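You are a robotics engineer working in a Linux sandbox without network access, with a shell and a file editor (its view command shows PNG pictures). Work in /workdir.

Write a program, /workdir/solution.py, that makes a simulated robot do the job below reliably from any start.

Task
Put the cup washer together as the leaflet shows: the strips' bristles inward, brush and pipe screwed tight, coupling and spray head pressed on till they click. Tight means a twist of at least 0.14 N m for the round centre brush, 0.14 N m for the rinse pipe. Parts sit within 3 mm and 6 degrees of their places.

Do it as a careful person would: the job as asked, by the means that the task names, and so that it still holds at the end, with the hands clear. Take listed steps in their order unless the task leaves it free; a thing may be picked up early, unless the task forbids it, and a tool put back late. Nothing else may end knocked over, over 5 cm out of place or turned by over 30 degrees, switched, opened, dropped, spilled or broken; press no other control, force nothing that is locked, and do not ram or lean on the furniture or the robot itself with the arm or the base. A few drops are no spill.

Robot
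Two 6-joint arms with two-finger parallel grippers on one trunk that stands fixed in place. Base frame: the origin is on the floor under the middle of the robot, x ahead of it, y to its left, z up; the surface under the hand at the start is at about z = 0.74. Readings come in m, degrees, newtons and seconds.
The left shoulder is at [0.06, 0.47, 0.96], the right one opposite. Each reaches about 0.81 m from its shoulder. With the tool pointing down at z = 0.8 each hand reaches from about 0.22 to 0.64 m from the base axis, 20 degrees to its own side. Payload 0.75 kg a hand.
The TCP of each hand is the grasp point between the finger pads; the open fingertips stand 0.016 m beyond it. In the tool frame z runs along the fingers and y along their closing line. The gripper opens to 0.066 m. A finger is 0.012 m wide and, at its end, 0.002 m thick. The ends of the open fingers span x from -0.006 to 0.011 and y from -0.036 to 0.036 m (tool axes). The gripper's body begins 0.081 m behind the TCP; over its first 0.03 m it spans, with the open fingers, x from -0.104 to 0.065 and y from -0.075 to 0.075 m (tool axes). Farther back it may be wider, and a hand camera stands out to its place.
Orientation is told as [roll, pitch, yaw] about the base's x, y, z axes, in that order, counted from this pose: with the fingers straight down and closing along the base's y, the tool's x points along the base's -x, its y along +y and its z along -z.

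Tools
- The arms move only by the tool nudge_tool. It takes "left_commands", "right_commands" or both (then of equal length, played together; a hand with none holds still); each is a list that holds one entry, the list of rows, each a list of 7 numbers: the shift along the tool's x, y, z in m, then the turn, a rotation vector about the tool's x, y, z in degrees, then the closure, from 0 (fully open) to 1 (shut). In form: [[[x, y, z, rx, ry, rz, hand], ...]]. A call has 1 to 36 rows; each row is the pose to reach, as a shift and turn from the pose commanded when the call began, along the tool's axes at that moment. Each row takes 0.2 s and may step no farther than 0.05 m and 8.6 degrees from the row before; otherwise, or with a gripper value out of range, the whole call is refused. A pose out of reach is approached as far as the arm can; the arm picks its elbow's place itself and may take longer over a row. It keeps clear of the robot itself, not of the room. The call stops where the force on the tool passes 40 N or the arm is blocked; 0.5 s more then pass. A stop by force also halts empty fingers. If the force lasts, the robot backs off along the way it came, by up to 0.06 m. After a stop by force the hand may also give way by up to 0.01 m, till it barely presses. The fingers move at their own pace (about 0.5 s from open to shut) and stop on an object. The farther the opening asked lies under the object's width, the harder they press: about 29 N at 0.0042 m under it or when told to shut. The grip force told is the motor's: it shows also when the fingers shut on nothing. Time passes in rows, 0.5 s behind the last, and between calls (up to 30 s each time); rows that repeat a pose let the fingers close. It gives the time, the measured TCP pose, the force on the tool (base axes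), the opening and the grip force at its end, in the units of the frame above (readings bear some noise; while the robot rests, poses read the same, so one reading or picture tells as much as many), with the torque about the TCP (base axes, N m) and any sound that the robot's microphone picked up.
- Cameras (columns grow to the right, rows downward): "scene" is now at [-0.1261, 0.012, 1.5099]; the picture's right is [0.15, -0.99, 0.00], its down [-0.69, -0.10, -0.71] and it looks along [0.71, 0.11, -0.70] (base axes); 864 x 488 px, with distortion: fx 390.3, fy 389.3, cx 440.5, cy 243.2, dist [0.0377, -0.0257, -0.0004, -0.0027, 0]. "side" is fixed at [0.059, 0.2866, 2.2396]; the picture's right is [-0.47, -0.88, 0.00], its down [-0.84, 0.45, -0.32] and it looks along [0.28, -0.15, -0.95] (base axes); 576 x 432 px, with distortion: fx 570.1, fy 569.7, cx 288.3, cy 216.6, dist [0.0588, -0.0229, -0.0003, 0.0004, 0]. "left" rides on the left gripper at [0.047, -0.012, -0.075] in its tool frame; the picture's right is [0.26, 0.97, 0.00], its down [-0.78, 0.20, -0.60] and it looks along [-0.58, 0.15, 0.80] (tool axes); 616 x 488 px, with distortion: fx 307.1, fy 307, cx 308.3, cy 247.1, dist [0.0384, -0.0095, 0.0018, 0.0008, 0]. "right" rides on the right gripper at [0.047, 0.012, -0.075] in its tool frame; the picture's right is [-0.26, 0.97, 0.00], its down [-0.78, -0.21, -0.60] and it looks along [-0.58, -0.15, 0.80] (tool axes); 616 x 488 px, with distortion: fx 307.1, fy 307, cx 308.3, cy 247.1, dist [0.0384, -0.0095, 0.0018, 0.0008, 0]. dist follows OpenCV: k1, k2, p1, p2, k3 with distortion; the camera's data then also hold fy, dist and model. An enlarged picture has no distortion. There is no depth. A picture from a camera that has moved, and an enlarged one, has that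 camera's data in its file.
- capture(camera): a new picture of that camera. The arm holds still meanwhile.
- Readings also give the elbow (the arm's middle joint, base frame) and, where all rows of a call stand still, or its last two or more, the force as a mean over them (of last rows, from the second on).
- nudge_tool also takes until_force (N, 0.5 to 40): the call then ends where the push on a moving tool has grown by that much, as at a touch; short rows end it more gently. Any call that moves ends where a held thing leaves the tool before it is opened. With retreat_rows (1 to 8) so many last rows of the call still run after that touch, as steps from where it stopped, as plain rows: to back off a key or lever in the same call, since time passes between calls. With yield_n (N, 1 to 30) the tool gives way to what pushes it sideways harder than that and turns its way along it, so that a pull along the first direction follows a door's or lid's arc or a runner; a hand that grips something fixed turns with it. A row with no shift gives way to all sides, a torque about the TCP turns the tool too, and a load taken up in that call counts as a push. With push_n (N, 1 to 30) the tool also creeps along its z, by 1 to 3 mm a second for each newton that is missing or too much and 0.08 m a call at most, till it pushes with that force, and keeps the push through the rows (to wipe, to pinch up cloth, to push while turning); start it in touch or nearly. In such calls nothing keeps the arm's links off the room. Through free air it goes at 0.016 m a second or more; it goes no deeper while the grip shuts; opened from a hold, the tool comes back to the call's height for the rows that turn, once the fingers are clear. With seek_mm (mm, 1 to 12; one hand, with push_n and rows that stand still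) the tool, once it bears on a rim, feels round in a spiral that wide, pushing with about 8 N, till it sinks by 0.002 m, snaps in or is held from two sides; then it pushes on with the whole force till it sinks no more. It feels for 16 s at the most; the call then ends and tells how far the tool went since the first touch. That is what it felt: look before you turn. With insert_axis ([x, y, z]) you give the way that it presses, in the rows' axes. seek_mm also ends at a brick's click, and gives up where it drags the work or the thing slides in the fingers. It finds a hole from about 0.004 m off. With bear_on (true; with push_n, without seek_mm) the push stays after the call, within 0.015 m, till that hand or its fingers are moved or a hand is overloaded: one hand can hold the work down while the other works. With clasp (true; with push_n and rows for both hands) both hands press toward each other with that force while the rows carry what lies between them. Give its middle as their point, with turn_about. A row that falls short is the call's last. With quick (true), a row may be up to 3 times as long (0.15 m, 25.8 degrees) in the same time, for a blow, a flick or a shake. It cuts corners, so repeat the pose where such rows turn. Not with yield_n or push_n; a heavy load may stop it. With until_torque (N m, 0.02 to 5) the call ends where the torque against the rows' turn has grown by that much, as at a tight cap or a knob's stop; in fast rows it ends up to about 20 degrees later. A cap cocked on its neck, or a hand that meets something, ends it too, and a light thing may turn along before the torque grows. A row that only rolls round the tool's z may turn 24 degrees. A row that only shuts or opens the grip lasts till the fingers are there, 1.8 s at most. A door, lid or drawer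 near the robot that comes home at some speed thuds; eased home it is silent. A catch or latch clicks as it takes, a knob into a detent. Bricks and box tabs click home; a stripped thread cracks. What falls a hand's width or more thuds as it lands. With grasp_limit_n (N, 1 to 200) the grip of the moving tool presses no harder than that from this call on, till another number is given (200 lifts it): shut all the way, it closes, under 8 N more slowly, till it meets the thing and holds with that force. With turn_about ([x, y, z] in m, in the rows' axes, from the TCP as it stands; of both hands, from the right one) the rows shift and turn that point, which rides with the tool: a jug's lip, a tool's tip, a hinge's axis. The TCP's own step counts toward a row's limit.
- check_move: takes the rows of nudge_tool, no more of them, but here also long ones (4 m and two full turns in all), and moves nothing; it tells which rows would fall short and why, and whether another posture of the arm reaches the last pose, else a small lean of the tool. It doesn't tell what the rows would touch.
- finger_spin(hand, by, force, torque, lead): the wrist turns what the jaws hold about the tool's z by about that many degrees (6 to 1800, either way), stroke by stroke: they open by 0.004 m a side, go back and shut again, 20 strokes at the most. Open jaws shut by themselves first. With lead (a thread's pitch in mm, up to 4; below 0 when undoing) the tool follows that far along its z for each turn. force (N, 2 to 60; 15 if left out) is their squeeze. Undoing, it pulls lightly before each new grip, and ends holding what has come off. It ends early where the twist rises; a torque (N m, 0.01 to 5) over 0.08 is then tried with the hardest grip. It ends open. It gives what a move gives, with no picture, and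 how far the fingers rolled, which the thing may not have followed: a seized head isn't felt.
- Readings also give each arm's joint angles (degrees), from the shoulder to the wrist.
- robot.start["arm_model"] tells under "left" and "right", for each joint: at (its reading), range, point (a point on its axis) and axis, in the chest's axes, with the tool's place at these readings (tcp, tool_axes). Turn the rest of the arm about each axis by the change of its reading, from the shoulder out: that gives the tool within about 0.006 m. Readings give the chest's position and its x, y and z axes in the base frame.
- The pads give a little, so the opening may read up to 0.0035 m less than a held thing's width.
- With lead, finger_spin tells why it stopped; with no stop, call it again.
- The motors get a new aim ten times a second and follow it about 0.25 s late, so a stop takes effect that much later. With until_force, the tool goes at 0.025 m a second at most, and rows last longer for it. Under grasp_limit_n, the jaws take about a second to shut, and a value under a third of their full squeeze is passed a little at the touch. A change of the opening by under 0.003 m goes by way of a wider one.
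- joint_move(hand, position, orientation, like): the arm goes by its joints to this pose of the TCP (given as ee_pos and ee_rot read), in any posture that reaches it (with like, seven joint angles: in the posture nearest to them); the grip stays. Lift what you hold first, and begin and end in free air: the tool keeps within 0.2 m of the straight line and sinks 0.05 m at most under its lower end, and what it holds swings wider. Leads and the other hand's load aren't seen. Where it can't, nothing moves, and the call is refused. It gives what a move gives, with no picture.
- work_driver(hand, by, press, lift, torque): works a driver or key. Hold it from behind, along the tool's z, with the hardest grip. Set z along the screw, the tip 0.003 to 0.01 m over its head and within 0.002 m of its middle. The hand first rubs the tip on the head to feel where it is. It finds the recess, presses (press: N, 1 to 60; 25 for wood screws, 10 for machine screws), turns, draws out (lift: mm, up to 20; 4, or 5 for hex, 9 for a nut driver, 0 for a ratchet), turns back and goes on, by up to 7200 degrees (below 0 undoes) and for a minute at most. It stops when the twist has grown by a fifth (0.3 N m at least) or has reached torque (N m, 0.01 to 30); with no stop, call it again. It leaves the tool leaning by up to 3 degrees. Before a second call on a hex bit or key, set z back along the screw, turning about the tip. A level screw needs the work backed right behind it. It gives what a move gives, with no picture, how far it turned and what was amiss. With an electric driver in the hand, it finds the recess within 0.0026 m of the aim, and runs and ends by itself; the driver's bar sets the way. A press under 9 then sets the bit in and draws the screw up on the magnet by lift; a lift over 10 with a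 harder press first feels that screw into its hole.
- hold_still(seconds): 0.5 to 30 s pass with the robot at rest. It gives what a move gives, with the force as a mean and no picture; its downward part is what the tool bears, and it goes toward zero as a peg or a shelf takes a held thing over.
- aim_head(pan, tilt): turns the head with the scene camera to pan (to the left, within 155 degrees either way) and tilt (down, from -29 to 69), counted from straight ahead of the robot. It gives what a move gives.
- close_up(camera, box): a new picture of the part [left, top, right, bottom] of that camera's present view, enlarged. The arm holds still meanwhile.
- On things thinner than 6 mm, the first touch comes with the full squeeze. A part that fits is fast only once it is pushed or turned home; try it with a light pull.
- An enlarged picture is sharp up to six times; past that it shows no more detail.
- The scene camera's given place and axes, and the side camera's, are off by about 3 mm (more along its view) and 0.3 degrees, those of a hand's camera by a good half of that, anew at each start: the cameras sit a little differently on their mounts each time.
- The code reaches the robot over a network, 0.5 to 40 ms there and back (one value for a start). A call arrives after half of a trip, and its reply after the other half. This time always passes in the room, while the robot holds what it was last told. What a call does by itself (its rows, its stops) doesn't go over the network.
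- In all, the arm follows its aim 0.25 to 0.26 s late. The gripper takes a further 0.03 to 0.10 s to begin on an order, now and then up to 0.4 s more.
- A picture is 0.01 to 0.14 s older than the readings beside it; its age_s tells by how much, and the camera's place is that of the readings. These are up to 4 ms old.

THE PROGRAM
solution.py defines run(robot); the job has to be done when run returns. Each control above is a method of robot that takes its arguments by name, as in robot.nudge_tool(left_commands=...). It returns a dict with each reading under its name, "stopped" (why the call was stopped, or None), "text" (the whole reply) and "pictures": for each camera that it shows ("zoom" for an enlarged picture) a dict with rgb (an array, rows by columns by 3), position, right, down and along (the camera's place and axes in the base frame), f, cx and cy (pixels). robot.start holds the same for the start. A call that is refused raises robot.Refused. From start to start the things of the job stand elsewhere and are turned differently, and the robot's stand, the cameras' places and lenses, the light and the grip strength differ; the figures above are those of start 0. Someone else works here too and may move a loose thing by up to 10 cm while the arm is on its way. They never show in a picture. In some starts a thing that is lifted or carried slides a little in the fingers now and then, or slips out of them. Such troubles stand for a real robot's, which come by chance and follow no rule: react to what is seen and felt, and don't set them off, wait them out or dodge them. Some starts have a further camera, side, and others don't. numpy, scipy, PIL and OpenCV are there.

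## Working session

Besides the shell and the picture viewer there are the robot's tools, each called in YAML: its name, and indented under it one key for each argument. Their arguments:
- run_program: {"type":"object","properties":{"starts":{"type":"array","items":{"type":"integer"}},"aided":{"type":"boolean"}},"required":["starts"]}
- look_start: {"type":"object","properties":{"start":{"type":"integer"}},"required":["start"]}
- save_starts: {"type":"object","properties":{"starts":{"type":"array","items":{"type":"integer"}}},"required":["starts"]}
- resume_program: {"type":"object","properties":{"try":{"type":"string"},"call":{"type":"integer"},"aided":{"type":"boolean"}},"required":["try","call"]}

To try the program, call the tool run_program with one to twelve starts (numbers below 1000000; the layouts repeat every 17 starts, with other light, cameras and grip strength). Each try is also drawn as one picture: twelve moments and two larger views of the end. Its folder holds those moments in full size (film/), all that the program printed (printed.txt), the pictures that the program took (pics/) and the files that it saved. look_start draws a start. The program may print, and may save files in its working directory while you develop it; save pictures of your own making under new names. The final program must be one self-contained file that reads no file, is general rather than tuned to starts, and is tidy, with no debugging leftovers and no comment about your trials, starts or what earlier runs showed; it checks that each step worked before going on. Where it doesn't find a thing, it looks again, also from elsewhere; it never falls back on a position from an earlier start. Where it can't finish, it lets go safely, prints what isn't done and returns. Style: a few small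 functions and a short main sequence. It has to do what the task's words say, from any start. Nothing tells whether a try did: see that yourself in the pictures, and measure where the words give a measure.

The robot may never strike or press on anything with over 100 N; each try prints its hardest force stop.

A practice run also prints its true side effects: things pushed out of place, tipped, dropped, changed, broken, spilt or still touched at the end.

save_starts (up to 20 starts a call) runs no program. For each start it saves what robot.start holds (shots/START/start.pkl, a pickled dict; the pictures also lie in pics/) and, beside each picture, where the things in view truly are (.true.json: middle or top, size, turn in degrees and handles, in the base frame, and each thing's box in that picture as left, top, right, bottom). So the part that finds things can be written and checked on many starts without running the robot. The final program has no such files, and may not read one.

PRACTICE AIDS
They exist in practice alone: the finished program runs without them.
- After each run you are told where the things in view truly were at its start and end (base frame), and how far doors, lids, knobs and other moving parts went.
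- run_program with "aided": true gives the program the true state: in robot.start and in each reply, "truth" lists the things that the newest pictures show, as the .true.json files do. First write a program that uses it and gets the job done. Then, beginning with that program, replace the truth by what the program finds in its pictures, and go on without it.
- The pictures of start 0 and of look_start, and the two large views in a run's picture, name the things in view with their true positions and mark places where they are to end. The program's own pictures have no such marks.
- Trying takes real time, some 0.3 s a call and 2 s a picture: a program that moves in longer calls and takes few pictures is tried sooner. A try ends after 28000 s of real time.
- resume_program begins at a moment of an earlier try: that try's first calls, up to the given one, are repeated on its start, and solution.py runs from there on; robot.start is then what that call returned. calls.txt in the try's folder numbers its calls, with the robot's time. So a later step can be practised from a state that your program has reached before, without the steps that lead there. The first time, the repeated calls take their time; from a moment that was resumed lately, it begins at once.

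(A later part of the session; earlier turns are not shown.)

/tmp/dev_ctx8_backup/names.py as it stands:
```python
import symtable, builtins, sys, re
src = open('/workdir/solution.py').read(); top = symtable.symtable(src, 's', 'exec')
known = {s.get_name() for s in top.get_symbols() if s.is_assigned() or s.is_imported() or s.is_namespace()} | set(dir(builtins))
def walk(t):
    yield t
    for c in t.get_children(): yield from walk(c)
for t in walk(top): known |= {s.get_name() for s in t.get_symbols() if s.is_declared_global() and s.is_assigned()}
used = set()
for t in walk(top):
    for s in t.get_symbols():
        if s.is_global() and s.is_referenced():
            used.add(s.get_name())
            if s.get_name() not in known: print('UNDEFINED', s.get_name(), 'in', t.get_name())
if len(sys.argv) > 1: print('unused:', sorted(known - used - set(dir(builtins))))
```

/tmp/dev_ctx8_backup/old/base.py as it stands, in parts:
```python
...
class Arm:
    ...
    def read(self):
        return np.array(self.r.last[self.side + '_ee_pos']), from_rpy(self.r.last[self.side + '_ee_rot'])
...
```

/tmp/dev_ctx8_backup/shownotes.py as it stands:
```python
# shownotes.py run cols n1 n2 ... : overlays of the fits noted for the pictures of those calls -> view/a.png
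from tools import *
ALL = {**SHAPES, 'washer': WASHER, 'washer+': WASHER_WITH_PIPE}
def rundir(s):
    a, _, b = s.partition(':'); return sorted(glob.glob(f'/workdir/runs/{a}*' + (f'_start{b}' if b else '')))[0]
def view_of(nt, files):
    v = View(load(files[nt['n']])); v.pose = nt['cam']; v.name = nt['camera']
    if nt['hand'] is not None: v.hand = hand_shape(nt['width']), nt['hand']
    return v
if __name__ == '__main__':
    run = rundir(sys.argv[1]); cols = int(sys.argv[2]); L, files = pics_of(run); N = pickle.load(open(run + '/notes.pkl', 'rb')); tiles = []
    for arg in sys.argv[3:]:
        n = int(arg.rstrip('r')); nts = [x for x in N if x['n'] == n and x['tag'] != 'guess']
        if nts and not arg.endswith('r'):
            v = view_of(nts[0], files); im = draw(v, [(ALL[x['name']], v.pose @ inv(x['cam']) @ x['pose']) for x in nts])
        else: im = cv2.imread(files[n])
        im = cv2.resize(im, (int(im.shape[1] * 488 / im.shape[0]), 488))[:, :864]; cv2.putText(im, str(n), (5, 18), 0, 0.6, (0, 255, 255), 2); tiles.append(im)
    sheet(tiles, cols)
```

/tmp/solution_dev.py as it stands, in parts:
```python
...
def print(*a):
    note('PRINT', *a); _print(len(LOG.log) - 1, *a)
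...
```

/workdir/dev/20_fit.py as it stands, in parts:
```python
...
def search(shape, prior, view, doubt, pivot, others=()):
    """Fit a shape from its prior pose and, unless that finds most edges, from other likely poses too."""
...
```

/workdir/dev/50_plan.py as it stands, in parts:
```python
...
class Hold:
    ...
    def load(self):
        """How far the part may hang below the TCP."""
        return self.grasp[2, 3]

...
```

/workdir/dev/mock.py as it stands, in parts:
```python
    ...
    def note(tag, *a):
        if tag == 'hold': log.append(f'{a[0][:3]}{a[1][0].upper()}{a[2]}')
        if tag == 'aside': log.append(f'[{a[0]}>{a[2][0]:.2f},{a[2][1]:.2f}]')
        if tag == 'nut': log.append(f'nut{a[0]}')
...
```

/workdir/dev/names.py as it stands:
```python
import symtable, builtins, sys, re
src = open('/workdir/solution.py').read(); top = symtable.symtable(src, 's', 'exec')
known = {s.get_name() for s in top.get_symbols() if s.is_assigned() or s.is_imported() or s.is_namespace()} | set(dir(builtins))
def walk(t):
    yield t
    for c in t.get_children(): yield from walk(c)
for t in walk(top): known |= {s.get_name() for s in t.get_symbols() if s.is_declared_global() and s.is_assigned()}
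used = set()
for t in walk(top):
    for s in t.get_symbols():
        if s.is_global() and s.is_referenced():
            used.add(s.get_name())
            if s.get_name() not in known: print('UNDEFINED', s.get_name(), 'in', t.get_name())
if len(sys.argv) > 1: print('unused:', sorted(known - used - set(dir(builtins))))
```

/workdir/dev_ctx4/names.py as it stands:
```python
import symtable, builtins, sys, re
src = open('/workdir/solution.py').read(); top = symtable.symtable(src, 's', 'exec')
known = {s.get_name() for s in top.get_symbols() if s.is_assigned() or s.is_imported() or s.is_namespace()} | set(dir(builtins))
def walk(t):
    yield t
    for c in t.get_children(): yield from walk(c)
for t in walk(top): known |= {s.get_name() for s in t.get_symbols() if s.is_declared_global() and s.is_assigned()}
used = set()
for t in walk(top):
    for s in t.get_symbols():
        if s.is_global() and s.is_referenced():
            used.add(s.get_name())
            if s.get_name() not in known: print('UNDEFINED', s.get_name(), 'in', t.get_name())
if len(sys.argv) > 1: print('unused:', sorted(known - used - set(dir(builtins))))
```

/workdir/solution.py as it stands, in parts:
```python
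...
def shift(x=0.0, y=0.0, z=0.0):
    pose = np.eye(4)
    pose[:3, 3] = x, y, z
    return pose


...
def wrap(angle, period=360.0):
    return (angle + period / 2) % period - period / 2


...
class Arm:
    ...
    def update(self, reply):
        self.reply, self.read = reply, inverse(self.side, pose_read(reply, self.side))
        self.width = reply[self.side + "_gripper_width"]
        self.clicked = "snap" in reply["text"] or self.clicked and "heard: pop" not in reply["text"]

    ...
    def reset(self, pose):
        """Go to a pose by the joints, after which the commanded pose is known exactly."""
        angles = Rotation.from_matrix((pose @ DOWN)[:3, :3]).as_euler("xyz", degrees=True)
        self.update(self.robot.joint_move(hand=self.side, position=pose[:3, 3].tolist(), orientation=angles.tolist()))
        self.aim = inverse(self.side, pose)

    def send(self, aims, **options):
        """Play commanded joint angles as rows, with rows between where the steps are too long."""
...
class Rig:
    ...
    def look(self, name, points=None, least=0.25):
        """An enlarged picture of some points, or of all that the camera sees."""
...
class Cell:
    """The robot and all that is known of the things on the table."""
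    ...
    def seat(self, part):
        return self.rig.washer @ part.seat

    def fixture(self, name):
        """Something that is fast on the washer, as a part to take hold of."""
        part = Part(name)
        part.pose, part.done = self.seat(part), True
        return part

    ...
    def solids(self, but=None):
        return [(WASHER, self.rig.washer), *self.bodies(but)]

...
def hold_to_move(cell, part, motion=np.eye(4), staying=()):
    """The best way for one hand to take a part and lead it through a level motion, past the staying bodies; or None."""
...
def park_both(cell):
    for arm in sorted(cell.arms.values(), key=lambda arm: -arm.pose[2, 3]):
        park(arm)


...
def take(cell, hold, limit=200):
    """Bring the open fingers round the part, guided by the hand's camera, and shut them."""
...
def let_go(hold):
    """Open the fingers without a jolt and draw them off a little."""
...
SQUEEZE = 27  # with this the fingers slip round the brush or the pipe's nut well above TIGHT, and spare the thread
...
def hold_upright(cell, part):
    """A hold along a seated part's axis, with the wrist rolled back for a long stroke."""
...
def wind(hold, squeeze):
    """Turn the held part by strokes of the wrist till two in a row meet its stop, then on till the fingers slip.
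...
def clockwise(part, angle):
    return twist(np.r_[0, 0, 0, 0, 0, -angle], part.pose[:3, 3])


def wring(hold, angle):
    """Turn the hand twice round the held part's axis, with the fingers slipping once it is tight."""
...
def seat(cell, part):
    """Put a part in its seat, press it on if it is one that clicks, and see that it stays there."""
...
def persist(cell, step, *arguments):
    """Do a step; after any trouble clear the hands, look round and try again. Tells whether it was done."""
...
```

```bash
cd /workdir; ls runs/027_start204 runs/027_start204/film; head -5 runs/027_start204/calls.txt | cut -c1-300
```

```text
runs/027_start204:
calls.txt
film
film.png
pics
printed.txt
solution.py

runs/027_start204/film:
00_0s.png
01_64s.png
02_120s.png
03_176s.png
04_282s.png
05_396s.png
06_629s.png
07_871s.png
08_1075s.png
09_1264s.png
10_1557s.png
11_1818s.png
1 1.4 s joint_move
2 3.5 s joint_move
3 4.7 s aim_head
4 4.7 s close_up
5 5.8 s close_up
```

View /workdir/runs/027_start206/film.png

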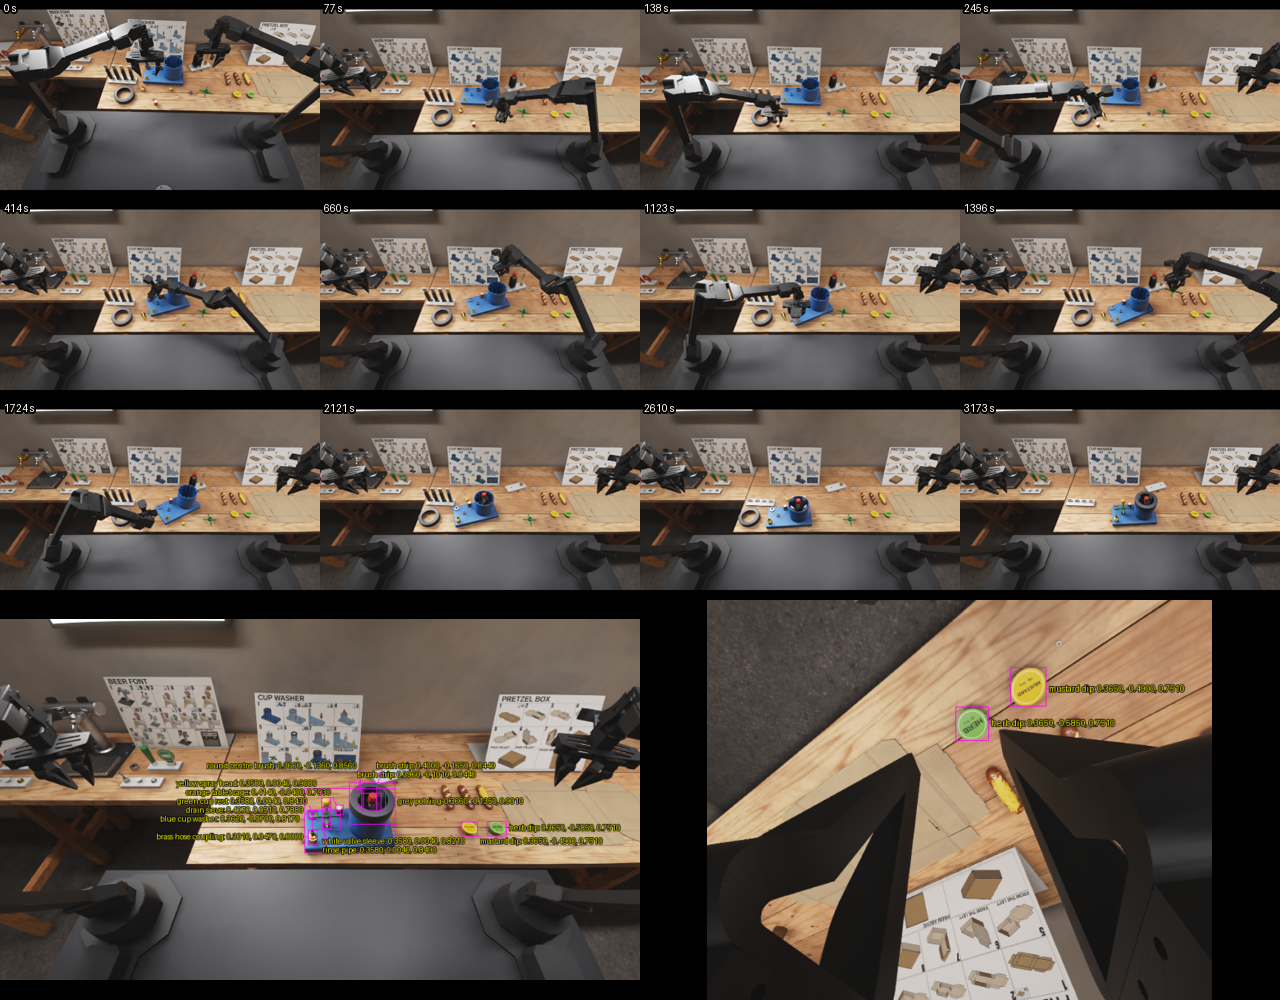

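```bash
cd /workdir; cat > /tmp/chk.py <<'EOF'
import numpy as np, glob, cv2
# washer; 4 strips (x,y,yaw); ring sieve cage sleeve rest brush coupling pipe head (x,y) in mm
D={204:((416,107,-173),[(509,152,-38),(518,88,-128),(445,143,52),(454,80,142)],[(481,116),(293,144),(384,158),(343,98),(343,97),(482,116),(304,38),(343,98),(343,98)]),
205:((398,30,-92),[(433,127,-46),(431,63,-137),(367,65,133),(369,129,43)],[(400,97),(344,-86),(344,5),(397,-44),(396,-44),(400,96),(449,-91),(396,-44),(396,-44)]),
206:((362,-70,93),[(336,-169,138),(396,-101,-42),(332,-105,48),(400,-165,-132)],[(366,-135),(407,51),(414,-40),(358,4),(358,4),(366,-136),(301,47),(358,4),(358,4)]),
207:((400,52,-120),[(477,121,-75),(389,98,105),(444,65,-165),(421,153,15)],[(433,110),(295,-24),(340,56),(363,-12),(362,-12),(433,109),(386,-79),(363,-12),(363,-12)]),
208:((381,25,-109),[(361,68,116),(382,128,26),(423,47,-154),(443,107,-62)],[(402,88),(294,-70),(322,18),(357,-45),(357,-44),(402,88),(393,-106),(357,-45),(357,-45)]),
209:((416,33,-98),[(389,72,127),(398,135,37),(462,126,-53),(453,62,-143)],[(425,98),(347,-77),(359,15),(405,-41),(406,-40),(425,98),(452,-93),(405,-40),(405,-40)]),
210:((398,48,-122),[(389,94,103),(422,148,13),(477,115,-77),(444,60,-167)],[(433,105),(292,-25),(339,54),(359,-15),(359,-15),(433,104),(381,-82),(359,-15),(359,-15)]),
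211:((417,98,-167),[(458,74,148),(505,152,-32),(520,89,-122),(443,137,58)],[(481,113),(291,122),(380,144),(346,81),(345,81),(481,113),(313,18),(345,81),(345,81)]),
212:((391,35,-81),[(418,74,-126),(354,64,144),(345,127,54),(409,137,-36)],[(381,100),(359,-90),(342,1),(403,-38),(402,-38),(381,100),(463,-75),(403,-38),(403,-38)]),
213:((394,48,-92),[(429,146,-46),(363,83,133),(365,147,43),(427,81,-137)],[(396,115),(339,-68),(339,23),(393,-26),(392,-25),(396,114),(445,-73),(392,-26),(392,-26)]),
214:((428,10,-85),[(387,105,50),(450,111,-40),(457,47,-130),(393,41,140)],[(422,75),(388,-112),(377,-20),(435,-64),(435,-64),(422,76),(493,-104),(435,-64),(435,-64)]),
215:((398,51,-116),[(441,67,-161),(384,96,109),(412,153,19),(470,124,-71)],[(427,111),(299,-32),(339,52),(365,-15),(365,-15),(427,110),(393,-80),(365,-15),(365,-15)])}
S=np.array([-66,118-52j,26-54j,74,74,-66,120.2+54.2j,74,74])
for k,(w,strips,parts) in D.items():
    o=complex(*w[:2]); a=np.exp(1j*np.radians(w[2])); P=(np.array([complex(*p) for p in parts])-o)/a
    s=(np.array([complex(*p[:2]) for p in strips])-o)/a+66; ch=np.round((np.angle(s,deg=True)-45)/90)*90+45
    e=abs(s-45.2*np.exp(1j*np.radians(ch))); facing=[(p[2]-90-w[2]-(c+180)+180)%360-180 for p,c in zip(strips,ch)]
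    print(k,'worst part %.1f mm, worst strip %.1f mm, channels'%(abs(P-S).max(),e.max()),sorted(ch%360),'facing error',facing)
tiles=[]
for k in D:
    fs=sorted(glob.glob(f'/workdir/runs/027_start{k}/pics/*zoom.png'),key=lambda f:int(f.split('/')[-1].split('_')[0]))
    im=cv2.resize(cv2.imread(fs[-2]),(480,271),interpolation=cv2.INTER_AREA); cv2.putText(im,str(k),(5,22),0,0.7,(0,255,255),2); tiles.append(im)
cv2.imwrite('/workdir/view/ends.png',np.vstack([np.hstack(tiles[i:i+3]) for i in range(0,12,3)]))
EOF
python3 /tmp/chk.py; ls runs/027_start206/pics | wc -l; ls runs/027_start206/pics | tail -4
```

```text
204 worst part 1.1 mm, worst strip 1.4 mm, channels [np.float64(45.0), np.float64(135.0), np.float64(225.0), np.float64(315.0)] facing error [np.float64(0.0), np.float64(0.0), np.float64(0.0), np.float64(0.0)]
205 worst part 2.1 mm, worst strip 0.5 mm, channels [np.float64(45.0), np.float64(135.0), np.float64(225.0), np.float64(315.0)] facing error [np.float64(1.0), np.float64(0.0), np.float64(0.0), np.float64(0.0)]
206 worst part 1.3 mm, worst strip 1.5 mm, channels [np.float64(45.0), np.float64(135.0), np.float64(225.0), np.float64(315.0)] facing error [np.float64(0.0), np.float64(0.0), np.float64(0.0), np.float64(0.0)]
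207 worst part 1.0 mm, worst strip 0.9 mm, channels [np.float64(45.0), np.float64(135.0), np.float64(225.0), np.float64(315.0)] facing error [np.float64(0.0), np.float64(0.0), np.float64(0.0), np.float64(0.0)]
208 worst part 1.0 mm, worst strip 1.0 mm, channels [np.float64(45.0), np.float64(135.0), np.float64(225.0), np.float64(315.0)] facing error [np.float64(0.0), np.float64(0.0), np.float64(0.0), np.float64(2.0)]
209 worst part 1.2 mm, worst strip 0.8 mm, channels [np.float64(45.0), np.float64(135.0), np.float64(225.0), np.float64(315.0)] facing error [np.float64(0.0), np.float64(0.0), np.float64(0.0), np.float64(0.0)]
210 worst part 1.0 mm, worst strip 0.9 mm, channels [np.float64(45.0), np.float64(135.0), np.float64(225.0), np.float64(315.0)] facing error [np.float64(0.0), np.float64(0.0), np.float64(0.0), np.float64(0.0)]
211 worst part 1.2 mm, worst strip 0.9 mm, channels [np.float64(45.0), np.float64(135.0), np.float64(225.0), np.float64(315.0)] facing error [np.float64(0.0), np.float64(0.0), np.float64(0.0), np.float64(0.0)]
212 worst part 1.0 mm, worst strip 1.8 mm, channels [np.float64(45.0), np.float64(135.0), np.float64(225.0), np.float64(315.0)] facing error [np.float64(0.0), np.float64(0.0), np.float64(0.0), np.float64(0.0)]
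213 worst part 1.6 mm, worst strip 1.3 mm, channels [np.float64(45.0), np.float64(135.0), np.float64(225.0), np.float64(315.0)] facing error [np.float64(1.0), np.float64(0.0), np.float64(0.0), np.float64(0.0)]
214 worst part 1.5 mm, worst strip 1.4 mm, channels [np.float64(45.0), np.float64(135.0), np.float64(225.0), np.float64(315.0)] facing error [np.float64(0.0), np.float64(0.0), np.float64(0.0), np.float64(0.0)]
215 worst part 1.3 mm, worst strip 1.1 mm, channels [np.float64(45.0), np.float64(135.0), np.float64(225.0), np.float64(315.0)] facing error [np.float64(0.0), np.float64(0.0), np.float64(0.0), np.float64(0.0)]
684
994_zoom.json
994_zoom.png
995_zoom.json
995_zoom.png
```

View /workdir/view/ends.png

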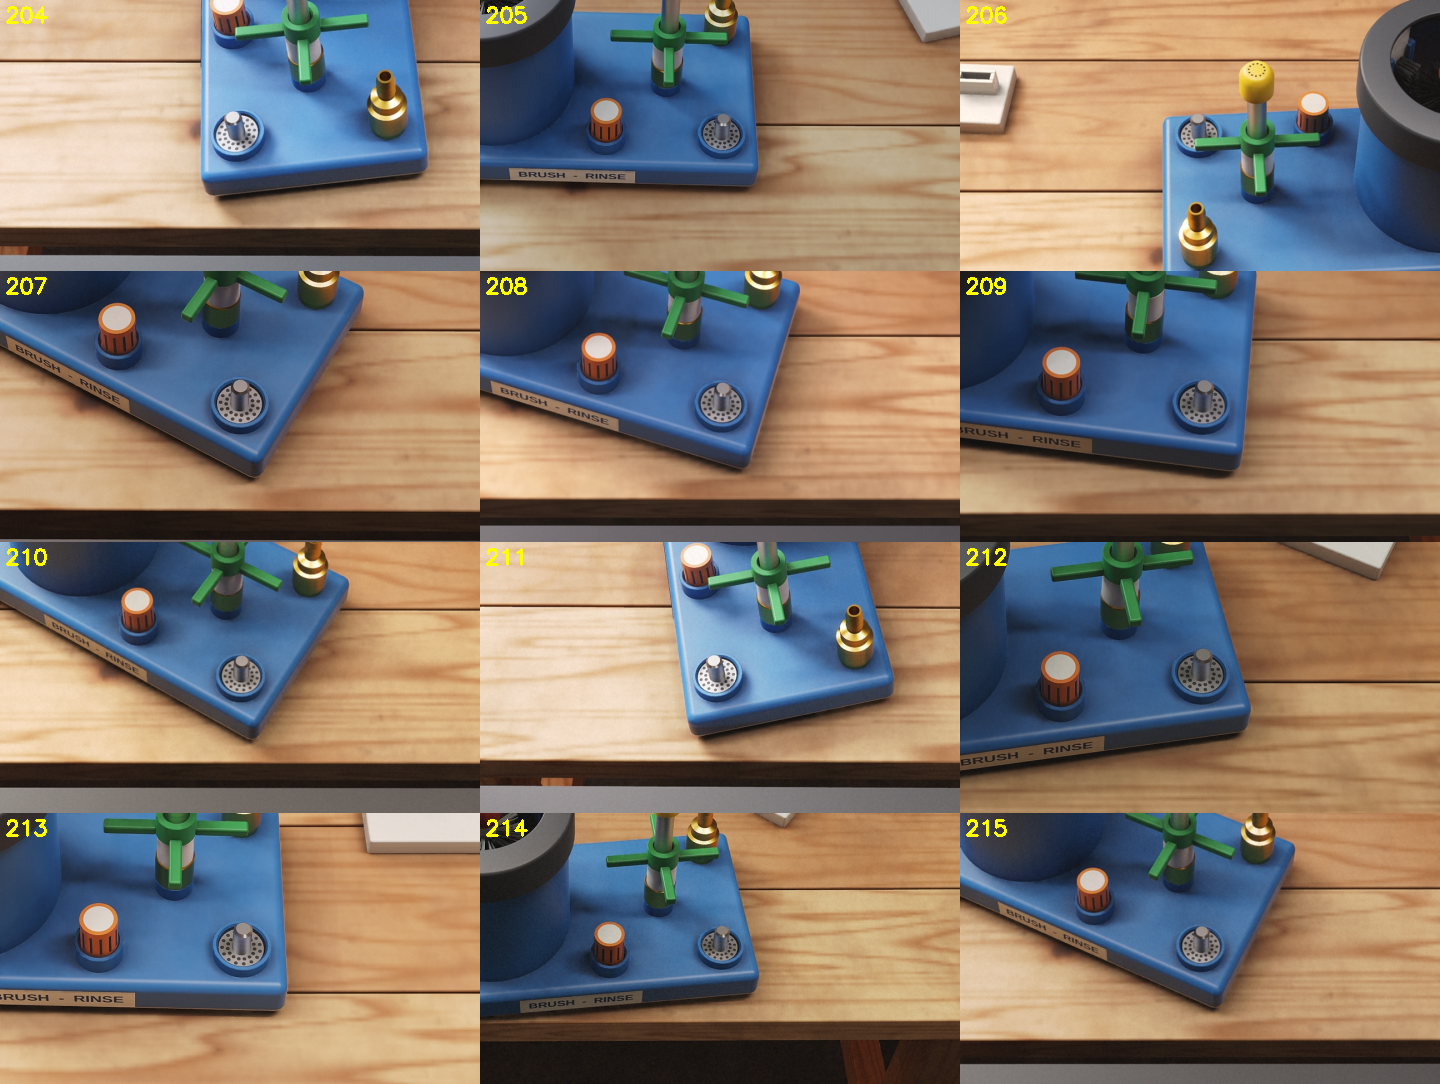

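```bash
cd /workdir; cat dev/x_torque.py; cat dev/track.py; python3 - <<'EOF'
import pickle,glob,numpy as np,re
for d in sorted(glob.glob('/workdir/runs/026_*')+glob.glob('/workdir/runs/024_*')):
    L=pickle.load(open(d+'/log.pkl','rb')); lines=open(d+'/detail.txt').read().split('\n')
    F={s:max(l[2].get(s+'_grasp_force',0) for l in L) for s in('left','right')}
    w=[l for l in lines if ' wound ' in l]; nut=[l for l in lines if re.search(r' nut \d',l)]; t=[l for l in lines if ' turned ' in l]
    def rel(n):
        for k in range(n,len(L)):
            T=L[k][2].get('truth') or []
            p=[x for x in T if x['name']=='rinse pipe']; ws=[x for x in T if 'cup washer' in x['name']]
            if p and ws: return round((p[0]['yaw']-ws[0]['yaw'])%360,1)
    if nut and t:
        n0=int(nut[-1].split()[0]); n1=int(t[-1].split()[0])
        print(d[-12:],{k:round(v) for k,v in F.items()},'tube moment',w[-1].split()[-1],nut[-1].split()[-1],'yaw before',rel(n0),'after',rel(n1+5),'end',rel(len(L)-4))
EOF
```

```text
def run(robot):
    r = robot.start
    side = max(("left", "right"), key=lambda s: r[s + "_grasp_force"])
    def yaw(r):
        t = {x['name']: x['yaw'] for x in r.get('truth') or []}
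        return [(t[n] - t.get('blue cup washer', 0)) % 360 for n in ('round centre brush', 'rinse pipe') if n in t]
    def go(turn, closure, **kw):
        r = robot.nudge_tool(**{side + "_commands": [[[0, 0, 0, 0, 0, turn, closure]] * 4]}, **kw)
        print(turn, closure, 'q', r[side + "_joint angles"][-1], 'M', r[side + "_moment"][2], 'F', r[side + "_grasp_force"], yaw(r), r['stopped'] or '', 'HEARD' * ('heard' in r['text']))
        return r
    print(side, r[side + "_joint angles"][-1], r[side + "_moment"], yaw(r))
    opened = 1 - (r[side + "_gripper_width"] + 0.009) / 0.066
    go(0, opened)
    for _ in range(3): go(3, opened)
    go(0, 1, grasp_limit_n=200)
    for _ in range(22): go(3, 1)
    for _ in range(22): go(-3, 1)
# track.py RUN:START [name] : calls at which things truly moved
from shownotes import *
for spec in [a for a in sys.argv[1:] if ':' in a]:
    L = pickle.load(open(rundir(spec) + '/log.pkl', 'rb')); want = [a for a in sys.argv[1:] if ':' not in a]; last = {}
    for n, l in enumerate(L):
        for t in l[2].get('truth') or []:
            if 'centre' not in t or 'strip' in t['name'] and 'holder' not in t['name'] or want and not any(w in t['name'] for w in want): continue
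            c = np.array(t['centre']); old = last.get(t['name'])
            if old is not None and norm(c - old[1]) > 0.0025: print(spec, t['name'], old[0], '->', n, (1e3 * old[1]).round(), (1e3 * (c - old[1])).round(), t.get('size'))
            last[t['name']] = n, cTraceback (most recent call last):
  File "<stdin>", line 13, in <module>
IndexError: list index out of range
```

```bash
cd /workdir; python3 - <<'EOF'
import pickle,glob,numpy as np,re
for d in sorted(glob.glob('/workdir/runs/026_*')+glob.glob('/workdir/runs/024_*')):
    L=pickle.load(open(d+'/log.pkl','rb')); lines=open(d+'/detail.txt').read().split('\n')
    F={s:max(l[2].get(s+'_grasp_force',0) for l in L) for s in('left','right')}
    w=[l for l in lines if ' wound ' in l] or ['- -']; nut=[l for l in lines if re.search(r' nut \d',l)]; t=[l for l in lines if ' turned ' in l]
    def rel(n):
        for k in range(n,len(L)):
            T=L[k][2].get('truth') or []
            p=[x for x in T if x['name']=='rinse pipe']; ws=[x for x in T if 'cup washer' in x['name']]
            if p and ws: return round((p[0]['yaw']-ws[0]['yaw'])%360,1)
    if nut and t:
        n0=int(nut[-1].split()[0]); n1=int(t[-1].split()[0])
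        print(d[-12:],int(d[-3:])%17,{k:round(v) for k,v in F.items()},'tube',w[-1].split()[-1],'nut',nut[-1].split()[-1],'yaw',rel(n0),rel(n1+5),'end',rel(len(L)-4))
EOF
```

```text
024_start170 0 {'left': 27, 'right': 27} tube - nut 0.026 yaw 277.0 268.0 end 268.0
024_start172 2 {'left': 34, 'right': 34} tube - nut 0.026 yaw 34.0 22.0 end 22.0
024_start176 6 {'left': 34, 'right': 34} tube - nut 0.026 yaw 163.0 153.0 end 153.0
024_start177 7 {'left': 34, 'right': 34} tube - nut 0.026 yaw 311.0 311.0 end 311.0
024_start178 8 {'left': 25, 'right': 25} tube - nut 0.026 yaw 105.0 90.0 end 90.0
024_start180 10 {'left': 34, 'right': 34} tube - nut 0.026 yaw 169.0 155.0 end 155.0
024_start181 11 {'left': 26, 'right': 26} tube - nut 0.026 yaw 269.0 261.0 end 262.0
024_start182 12 {'left': 34, 'right': 34} tube - nut 0.026 yaw 340.0 328.0 end 328.0
024_start183 13 {'left': 34, 'right': 34} tube - nut 0.026 yaw 134.0 123.0 end 123.0
024_start184 14 {'left': 25, 'right': 25} tube - nut 0.026 yaw 155.0 147.0 end 147.0
024_start185 15 {'left': 34, 'right': 34} tube - nut 0.026 yaw 156.0 149.0 end 149.0
024_start186 16 {'left': 34, 'right': 34} tube - nut 0.026 yaw 13.0 6.0 end 6.0
026_start171 1 {'left': 24, 'right': 24} tube 0.06] nut 0.026 yaw 179.0 174.0 end 174.0
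026_start173 3 {'left': 29, 'right': 29} tube 0.09] nut 0.026 yaw 186.0 174.0 end 174.0
026_start174 4 {'left': 34, 'right': 34} tube 0.13] nut 0.026 yaw 196.0 188.0 end 188.0
026_start175 5 {'left': 23, 'right': 23} tube 0.1] nut 0.026 yaw 217.0 206.0 end 206.0
026_start179 9 {'left': 34, 'right': 34} tube 0.08] nut 0.026 yaw 130.0 120.0 end 120.0
026_start189 2 {'left': 34, 'right': 34} tube 0.15] nut 0.026 yaw 47.0 37.0 end 37.0
026_start194 7 {'left': 34, 'right': 34} tube 0.1] nut 0.026 yaw 287.0 277.0 end 277.0
026_start197 10 {'left': 34, 'right': 34} tube 0.13] nut 0.026 yaw 145.0 136.0 end 136.0
026_start199 12 {'left': 25, 'right': 25} tube 0.13] nut 0.026 yaw 339.0 327.0 end 327.0
026_start200 13 {'left': 32, 'right': 32} tube 0.05] nut 0.026 yaw 13.0 1.0 end 1.0
026_start202 15 {'left': 34, 'right': 34} tube 0.1] nut 0.026 yaw 155.0 145.0 end 145.0
```

```bash
cd /workdir; cat > dev/x_pipe.py <<'EOF'


_job = run
class Spy:
    def __init__(self, robot): self.robot, self.start, self.Refused, self.yaw = robot, robot.start, robot.Refused, {}
    def __getattr__(self, name):
        def call(**kw):
            r = getattr(self.robot, name)(**kw)
            self.yaw.update({x['name']: x['yaw'] for x in r.get('truth') or [] if 'yaw' in x})
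            if 'crack' in r.get('text', ''): print('CRACK')
            return r
        return call
    def rel(self, name='rinse pipe'): return round((self.yaw[name] - self.yaw['blue cup washer']) % 360, 1)
def nut_by(cell, pipe, angle):
    nut = cell.fixture('nut'); hold = hold_to_move(cell, nut, clockwise(nut, angle), cell.solids(pipe))
    if not hold: return False
    take(cell, hold, SQUEEZE if angle > 0 else 200); wring(hold, angle); let_go(hold); park_both(cell); cell.rig.look('scene'); return True
def probe(cell, part, steps, size, stop):
    spy = cell.robot; hold = hold_upright(cell, part); take(cell, hold); arm = hold.arm; out = []; first = spy.rel()
    for _ in range(steps):
        arm.send([arm.aim + np.r_[0, 0, 0, 0, 0, size]] * 3)
        out.append(f"{arm.read[5] + 150:.0f}:{arm.reply[arm.side + '_moment'][2]:.2f}:{spy.rel():.0f}" + (f"/{spy.rel('yellow spray head'):.0f}" if part.name == 'head' else ''))
        if abs(wrap(spy.rel() - first)) > stop: break
    print(part.name, 'F', arm.reply[arm.side + '_grasp_force'], ' '.join(out))
    let_go(hold); park_both(cell); arm.reset(arm.home)
def run(robot):
    if 'truth' not in robot.start: return _job(robot)
    spy = Spy(robot); cell = Cell(spy)
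    cell.parts.sort(key=lambda p: (p.name != 'pipe', p.name != 'head')); pipe, head = cell.parts[:2]
    real = tighten_nut
    def weakest(cell, pipe):
        cell.rig.look('scene'); print('after tube', spy.rel())
        if not nut_by(cell, pipe, 12): real(cell, pipe)
    globals()['tighten_nut'] = weakest
    persist(cell, set_up); persist(cell, mount, pipe); cell.rig.look('scene'); print('after nut 12', spy.rel())
    pipe.pose = cell.seat(pipe)
    def loosen(cell):
        any(nut_by(cell, pipe, a) for a in (-25, -18, -12)); print('loosened', spy.rel())
        pipe.pose = cell.seat(pipe) @ shift(z=0.0); probe(cell, pipe, 26, 3, 999)
    persist(cell, loosen)
    def again(cell):
        pipe.pose = cell.seat(pipe); hold = hold_upright(cell, pipe); take(cell, hold); print('wind', round(wind(hold, 200), 2)); let_go(hold); park_both(cell); hold.arm.reset(hold.arm.home)
        cell.rig.look('scene'); print('after tube', spy.rel()); real(cell, pipe); park_both(cell); cell.rig.look('scene'); print('after nut', spy.rel())
    persist(cell, again)
    persist(cell, mount, head)
    def by_head(cell):
        head.pose = cell.seat(head); probe(cell, head, 22, 2, 6)
    persist(cell, by_head)
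    raise RuntimeError('end of the experiment')
EOF
cmp solution.py dev/final_a.txt && cat dev/final_a.txt dev/x_pipe.py > solution.py && python3 dev/names.py; python3 -c "import solution"
```

```text
(no output)
```

run_program:
  starts: [171,175,178,174]
  aided: true

```text
start 171: the program crashed; ended at 534 s after 282 calls; force stops 0; side effects: none; picture: runs/028_start171/film.png
truly, at the start (base frame, m): blue cup washer middle [0.44, -0.056, 0.817], turned -84.0 degrees; brush strip middle [0.614, 0.339, 0.826], turned -80.0 degrees; brush strip middle [0.624, 0.288, 0.826], turned -80.0 degrees; brush strip middle [0.633, 0.237, 0.826], turned -80.0 degrees; brush strip middle [0.643, 0.186, 0.826], turned -80.0 degrees; grey pot ring middle [0.474, 0.212, 0.757], turned 122.0 degrees; drain sieve middle [0.309, -0.129, 0.754], turned -173.0 degrees; orange tablet cage middle [0.324, 0.194, 0.759], turned 43.0 degrees; white valve sleeve middle [0.282, -0.215, 0.753], turned -107.0 degrees; green cup rest middle [0.333, -0.328, 0.749], turned 82.0 degrees; round centre brush middle [0.513, -0.31, 0.831], turned 105.0 degrees; brass hose coupling middle [0.301, 0.049, 0.768], turned 174.0 degrees; rinse pipe middle [0.536, -0.397, 0.818], turned 105.0 degrees; yellow spray head middle [0.575, -0.174, 0.751], turned -175.0 degrees; white bearing ring middle [0.59, 0.695, 0.767], turned 90.0 degrees; steel collar middle [0.59, 0.64, 0.761], turned 90.0 degrees
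truly, at the end (base frame, m): blue cup washer middle [0.439, -0.057, 0.817], turned -84.0 degrees; brush strip middle [0.614, 0.339, 0.826], turned -80.0 degrees; brush strip middle [0.624, 0.288, 0.826], turned -80.0 degrees; brush strip middle [0.633, 0.237, 0.826], turned -80.0 degrees; brush strip middle [0.643, 0.186, 0.826], turned -80.0 degrees; grey pot ring middle [0.474, 0.212, 0.757], turned 122.0 degrees; drain sieve middle [0.309, -0.129, 0.754], turned -173.0 degrees; orange tablet cage middle [0.324, 0.194, 0.759], turned 43.0 degrees; white valve sleeve middle [0.282, -0.215, 0.753], turned -107.0 degrees; green cup rest middle [0.333, -0.328, 0.749], turned 82.0 degrees; round centre brush middle [0.513, -0.31, 0.831], turned 105.0 degrees; brass hose coupling middle [0.301, 0.049, 0.768], turned 174.0 degrees; rinse pipe middle [0.447, -0.131, 0.849], turned 96.0 degrees; yellow spray head middle [0.447, -0.131, 0.908], turned 149.0 degrees; mustard dip middle [0.365, -0.54, 0.751], turned -93.0 degrees; herb dip middle [0.365, -0.635, 0.751], turned -89.0 degrees
after tube 194.0
after nut 12 183.0
loosened 230.0
pipe F 22.5 3:0.04:228 6:0.05:225 9:0.05:222 11:0.05:219 15:0.07:216 18:0.04:213 21:0.07:210 23:0.07:207 27:0.10:204 29:0.13:202 33:0.15:199 36:0.16:198 39:0.17:196 42:0.14:195 45:0.16:195 48:0.15:195 51:0.09:195 54:0.11:195 57:0.09:195 60:0.08:195 63:0.14:195 66:0.17:195 69:0.19:195 72:0.20:195 74:0.20:195 78:0.16:195
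wind 0.06
after tube 193.0
after nut 180.0
head F 23.6 1:0.05:180/274 4:0.09:180/272 5:0.06:180/270 8:0.11:180/268 10:0.09:180/266 12:0.12:180/264 14:0.08:180/262 15:0.06:180/261 18:0.06:180/258 20:0.08:180/257 22:0.05:180/255 23:0.10:180/253 26:0.05:180/251 28:0.06:180/249 30:0.05:180/247 32:0.04:180/245 33:0.08:180/243 36:0.07:180/241 37:0.07:180/239 39:0.09:180/237 42:0.06:180/235 44:0.05:180/233
Traceback (most recent call last):
  File "solution.py", line 2041, in run
    raise RuntimeError('end of the experiment')
RuntimeError: end of the experiment

start 175: the program crashed; ended at 777 s after 402 calls; force stops 0; side effects: none; picture: runs/028_start175/film.png
truly, at the start (base frame, m): blue cup washer middle [0.499, 0.039, 0.817], turned -86.0 degrees; brush strip middle [0.618, 0.436, 0.826], turned -99.0 degrees; brush strip middle [0.61, 0.385, 0.826], turned -99.0 degrees; brush strip middle [0.602, 0.333, 0.826], turned -99.0 degrees; brush strip middle [0.594, 0.282, 0.826], turned -99.0 degrees; grey pot ring middle [0.433, 0.404, 0.757], turned -67.0 degrees; drain sieve middle [0.336, -0.028, 0.754], turned 131.0 degrees; orange tablet cage middle [0.701, 0.16, 0.759], turned -83.0 degrees; white valve sleeve middle [0.643, -0.101, 0.753], turned -48.0 degrees; green cup rest middle [0.408, -0.211, 0.749], turned 160.0 degrees; round centre brush middle [0.663, -0.222, 0.831], turned 71.0 degrees; brass hose coupling middle [0.359, 0.028, 0.768], turned 47.0 degrees; rinse pipe middle [0.633, -0.307, 0.818], turned 71.0 degrees; yellow spray head middle [0.374, 0.094, 0.751], turned -157.0 degrees
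truly, at the end (base frame, m): blue cup washer middle [0.423, 0.03, 0.817], turned -101.0 degrees; brush strip middle [0.618, 0.436, 0.826], turned -99.0 degrees; brush strip middle [0.61, 0.385, 0.826], turned -99.0 degrees; brush strip middle [0.602, 0.333, 0.826], turned -99.0 degrees; brush strip middle [0.594, 0.282, 0.826], turned -99.0 degrees; grey pot ring middle [0.433, 0.404, 0.757], turned -67.0 degrees; drain sieve middle [0.526, -0.202, 0.754], turned 11.0 degrees; orange tablet cage middle [0.701, 0.16, 0.759], turned -83.0 degrees; white valve sleeve middle [0.643, -0.101, 0.753], turned -48.0 degrees; green cup rest middle [0.408, -0.211, 0.749], turned 160.0 degrees; round centre brush middle [0.663, -0.222, 0.831], turned 71.0 degrees; brass hose coupling middle [0.319, -0.145, 0.768], turned 168.0 degrees; rinse pipe middle [0.409, -0.043, 0.849], turned 104.0 degrees; yellow spray head middle [0.409, -0.043, 0.908], turned -162.0 degrees; herb dip middle [0.415, -0.535, 0.751], turned -89.0 degrees; mustard dip middle [0.415, -0.44, 0.751], turned -93.0 degrees
after tube 219.0
after nut 12 205.0
loosened 235.0
pipe F 21.8 -1:0.03:233 2:0.05:230 5:0.13:227 8:0.15:224 11:0.14:223 14:0.13:223 17:0.12:223 20:0.08:223 23:0.08:223 26:0.07:223 29:0.13:223 32:0.13:223 35:0.20:222 38:0.19:221 41:0.16:221 44:0.16:221 47:0.14:221 50:0.12:221 53:0.10:221 56:0.08:221 59:0.07:221 62:0.14:221 65:0.15:221 68:0.18:221 71:0.15:221 74:0.15:221
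wind 0.05
after tube 219.0
after nut 205.0
head F 22.2 -2:0.06:205/336 0:0.08:205/335 2:0.04:205/333 4:0.07:205/331 6:0.07:205/329 8:0.09:205/327 10:0.09:205/325 12:0.10:205/323 15:0.05:205/321 16:0.05:205/320 18:0.05:205/318 20:0.09:205/316 22:0.05:205/315 24:0.06:205/313 26:0.06:205/310 28:0.10:205/309 30:0.09:205/307 32:0.08:205/305 34:0.06:205/304 36:0.05:205/302 38:0.07:205/300 40:0.03:205/299
Traceback (most recent call last):
  File "solution.py", line 2041, in run
    raise RuntimeError('end of the experiment')
RuntimeError: end of the experiment

start 178: the program crashed; ended at 848 s after 429 calls; force stops 0; side effects: none; picture: runs/028_start178/film.png
truly, at the start (base frame, m): blue cup washer middle [0.474, 0.133, 0.817], turned -86.0 degrees; brush strip middle [0.573, 0.505, 0.826], turned -96.0 degrees; brush strip middle [0.568, 0.453, 0.826], turned -96.0 degrees; brush strip middle [0.563, 0.402, 0.826], turned -96.0 degrees; brush strip middle [0.557, 0.35, 0.826], turned -96.0 degrees; grey pot ring middle [0.404, 0.477, 0.757], turned -149.0 degrees; drain sieve middle [0.603, 0.193, 0.754], turned -53.0 degrees; orange tablet cage middle [0.352, 0.163, 0.759], turned 179.0 degrees; white valve sleeve middle [0.288, -0.221, 0.753], turned 99.0 degrees; green cup rest middle [0.372, -0.1, 0.749], turned 16.0 degrees; round centre brush middle [0.557, -0.133, 0.831], turned 62.0 degrees; brass hose coupling middle [0.345, 0.025, 0.768], turned 112.0 degrees; rinse pipe middle [0.514, -0.212, 0.818], turned 62.0 degrees; yellow spray head middle [0.277, -0.092, 0.751], turned -139.0 degrees; peg holder middle [0.537, -0.17, 0.755], turned -118.0 degrees; brush strip holder middle [0.571, 0.427, 0.757], turned -96.0 degrees
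truly, at the end (base frame, m): blue cup washer middle [0.4, 0.028, 0.817], turned -92.0 degrees; brush strip middle [0.573, 0.505, 0.826], turned -96.0 degrees; brush strip middle [0.568, 0.453, 0.826], turned -96.0 degrees; brush strip middle [0.563, 0.402, 0.826], turned -96.0 degrees; brush strip middle [0.557, 0.35, 0.826], turned -96.0 degrees; grey pot ring middle [0.404, 0.477, 0.757], turned -149.0 degrees; drain sieve middle [0.603, 0.193, 0.754], turned -53.0 degrees; orange tablet cage middle [0.3, 0.161, 0.759], turned -91.0 degrees; white valve sleeve middle [0.288, -0.221, 0.753], turned 99.0 degrees; green cup rest middle [0.399, -0.268, 0.749], turned -89.0 degrees; round centre brush middle [0.556, -0.134, 0.831], turned 61.0 degrees; brass hose coupling middle [0.264, 0.03, 0.768], turned -69.0 degrees; rinse pipe middle [0.397, -0.046, 0.849], turned 14.0 degrees; yellow spray head middle [0.397, -0.046, 0.908], turned -52.0 degrees; herb dip middle [0.365, -0.485, 0.751], turned -89.0 degrees; brown pizza box right front ear middle [0.332, -0.641, 0.741], turned to -0.0 degrees (shut 90.0, open 0.0)
truly, parts that move: brown pizza box right front ear turns from 90 (shut) to 0 (open) degrees: -0 at the start, -0 to -0 on the way, -0 at the end
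after tube 118.0
after nut 12 108.0
loosened 136.0
pipe F 24.1 2:0.05:134 5:0.10:131 8:0.13:128 11:0.09:125 14:0.12:124 17:0.11:124 20:0.04:124 23:0.09:124 26:0.07:124 29:0.05:124 32:0.11:124 35:0.13:124 38:0.17:123 41:0.12:122 44:0.17:122 47:0.16:122 50:0.04:122 53:0.09:122 56:0.10:122 59:0.10:122 62:0.12:122 65:0.11:122 68:0.15:122 71:0.18:122 74:0.17:122 77:0.12:122
wind 0.04
after tube 120.0
after nut 106.0
head F 24.0 1:0.05:106/82 3:0.08:106/80 5:0.05:106/78 7:0.06:106/76 9:0.06:106/74 11:0.09:106/72 13:0.07:106/70 15:0.07:106/68 17:0.03:106/66 19:0.07:106/64 21:0.07:106/62 23:0.07:106/60 25:0.04:106/58 27:0.09:106/56 29:0.06:106/54 31:0.09:106/52 33:0.06:106/50 35:0.04:106/48 37:0.08:106/46 39:0.09:106/44 41:0.08:106/42 43:0.04:106/40
Traceback (most recent call last):
  File "solution.py", line 2041, in run
    raise RuntimeError('end of the experiment')
RuntimeError: end of the experiment

start 174: the program crashed; ended at 660 s after 337 calls; force stops 0; side effects: none; picture: runs/028_start174/film.png
truly, at the start (base frame, m): blue cup washer middle [0.49, 0.01, 0.817], turned -90.0 degrees; brush strip middle [0.515, 0.366, 0.826], turned -88.0 degrees; brush strip middle [0.517, 0.315, 0.826], turned -88.0 degrees; brush strip middle [0.519, 0.263, 0.826], turned -88.0 degrees; brush strip middle [0.521, 0.211, 0.826], turned -88.0 degrees; grey pot ring middle [0.354, 0.298, 0.757], turned 2.0 degrees; drain sieve middle [0.591, -0.188, 0.754], turned -2.0 degrees; orange tablet cage middle [0.369, -0.352, 0.759], turned 65.0 degrees; white valve sleeve middle [0.609, -0.028, 0.753], turned -135.0 degrees; green cup rest middle [0.416, -0.236, 0.749], turned -90.0 degrees; round centre brush middle [0.556, -0.279, 0.831], turned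 99.0 degrees; brass hose coupling middle [0.342, -0.019, 0.768], turned -109.0 degrees; rinse pipe middle [0.57, -0.368, 0.818], turned 99.0 degrees; yellow spray head middle [0.672, -0.288, 0.751], turned 22.0 degrees; peg holder middle [0.562, -0.32, 0.755], turned -81.0 degrees; salt stick middle [0.515, -0.465, 0.751], turned 178.0 degrees
truly, at the end (base frame, m): blue cup washer middle [0.379, 0.026, 0.817], turned -108.0 degrees; brush strip middle [0.515, 0.366, 0.826], turned -88.0 degrees; brush strip middle [0.517, 0.315, 0.826], turned -88.0 degrees; brush strip middle [0.519, 0.263, 0.826], turned -88.0 degrees; brush strip middle [0.521, 0.211, 0.826], turned -88.0 degrees; grey pot ring middle [0.354, 0.298, 0.757], turned 2.0 degrees; drain sieve middle [0.591, -0.188, 0.754], turned -2.0 degrees; orange tablet cage middle [0.369, -0.352, 0.759], turned 65.0 degrees; white valve sleeve middle [0.609, -0.028, 0.753], turned -135.0 degrees; green cup rest middle [0.416, -0.236, 0.749], turned -90.0 degrees; round centre brush middle [0.556, -0.279, 0.831], turned 99.0 degrees; brass hose coupling middle [0.295, -0.183, 0.768], turned -19.0 degrees; rinse pipe middle [0.356, -0.045, 0.849], turned 65.0 degrees; yellow spray head middle [0.356, -0.045, 0.908], turned -146.0 degrees; herb dip middle [0.365, -0.585, 0.751], turned -89.0 degrees; mustard dip middle [0.365, -0.49, 0.751], turned -93.0 degrees
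after tube 180.0
after nut 12 173.0
loosened 223.0
pipe F 33.0 2:0.06:220 5:0.05:217 8:0.08:214 11:0.09:211 14:0.06:208 17:0.04:205 20:0.05:202 23:0.07:199 26:0.10:196 29:0.14:194 32:0.16:191 35:0.16:189 38:0.15:189 41:0.09:189 44:0.08:189 47:0.17:189 50:0.14:189 53:0.18:187 56:0.20:185 58:0.23:183 62:0.22:181 65:0.27:181 68:0.22:181 71:0.21:182 74:0.17:181 77:0.13:182
wind 0.06
after tube 180.0
after nut 173.0
head F 33.2 1:0.08:173/5 3:0.02:173/2 5:0.07:173/1 7:0.06:173/358 9:0.06:173/357 11:0.04:173/354 13:0.06:173/353 15:0.04:173/350 17:0.04:173/349 19:0.00:173/347 21:0.07:173/344 23:0.05:173/343 25:0.07:173/341 27:0.05:173/339 29:0.05:173/337 31:0.05:173/335 33:0.05:173/332 35:0.03:173/330 37:0.05:173/328 39:0.06:173/327 41:0.06:173/324 43:0.05:173/322
Traceback (most recent call last):
  File "solution.py", line 2041, in run
    raise RuntimeError('end of the experiment')
RuntimeError: end of the experiment
```

```bash
cd /workdir; cp dev/final_a.txt solution.py; cmp solution.py runs/027_start204/solution.py && echo restored
```

```text
restored
```

```bash
cd /workdir; python3 - <<'EOF'
import glob, cv2, numpy as np
tiles=[]
for k in range(204,216):
    fs=sorted(glob.glob(f'/workdir/runs/027_start{k}/pics/*zoom.png'),key=lambda f:int(f.split('/')[-1].split('_')[0]))
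    im=cv2.imread(fs[-1]); im=(255*(im/255)**0.7).astype(np.uint8)
    im=cv2.resize(im,(480,271),interpolation=cv2.INTER_AREA); cv2.putText(im,str(k),(5,22),0,0.7,(0,255,255),2); tiles.append(im)
cv2.imwrite('/workdir/view/rings.png',np.vstack([np.hstack(tiles[i:i+3]) for i in range(0,12,3)]))
EOF
cmp solution.py runs/027_start215/solution.py && echo "identical to the tested file"; grep -n "^import\|^from" solution.py; grep -c "truth\|note(\|open(\|pickle" solution.py; tail -14 solution.py
```

```text
identical to the tested file
2:import contextlib
3:import itertools
4:from dataclasses import dataclass
6:import cv2
7:import numpy as np
8:from scipy.spatial import ConvexHull
9:from scipy.spatial.transform import Rotation
0
        if part.name in ("cage", "sieve", "ring") and not inspect(cell, part, part.seat, ("scene",)):
            part.seated = part.done = part.pose is None or misfit(cell, part, part.seat) < 2


def run(robot):
    cell = Cell(robot)
    if persist(cell, set_up) and mount_all(cell) and persist(cell, review) and mount_all(cell):
        print("The cup washer is put together.")
        return
    try:
        clear_hands(cell)
    except (Trouble, robot.Refused) as trouble:
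        print("The hands could not be cleared:", trouble)
    print("Not done:", ", ".join(part.name for part in cell.parts if not part.done))
```

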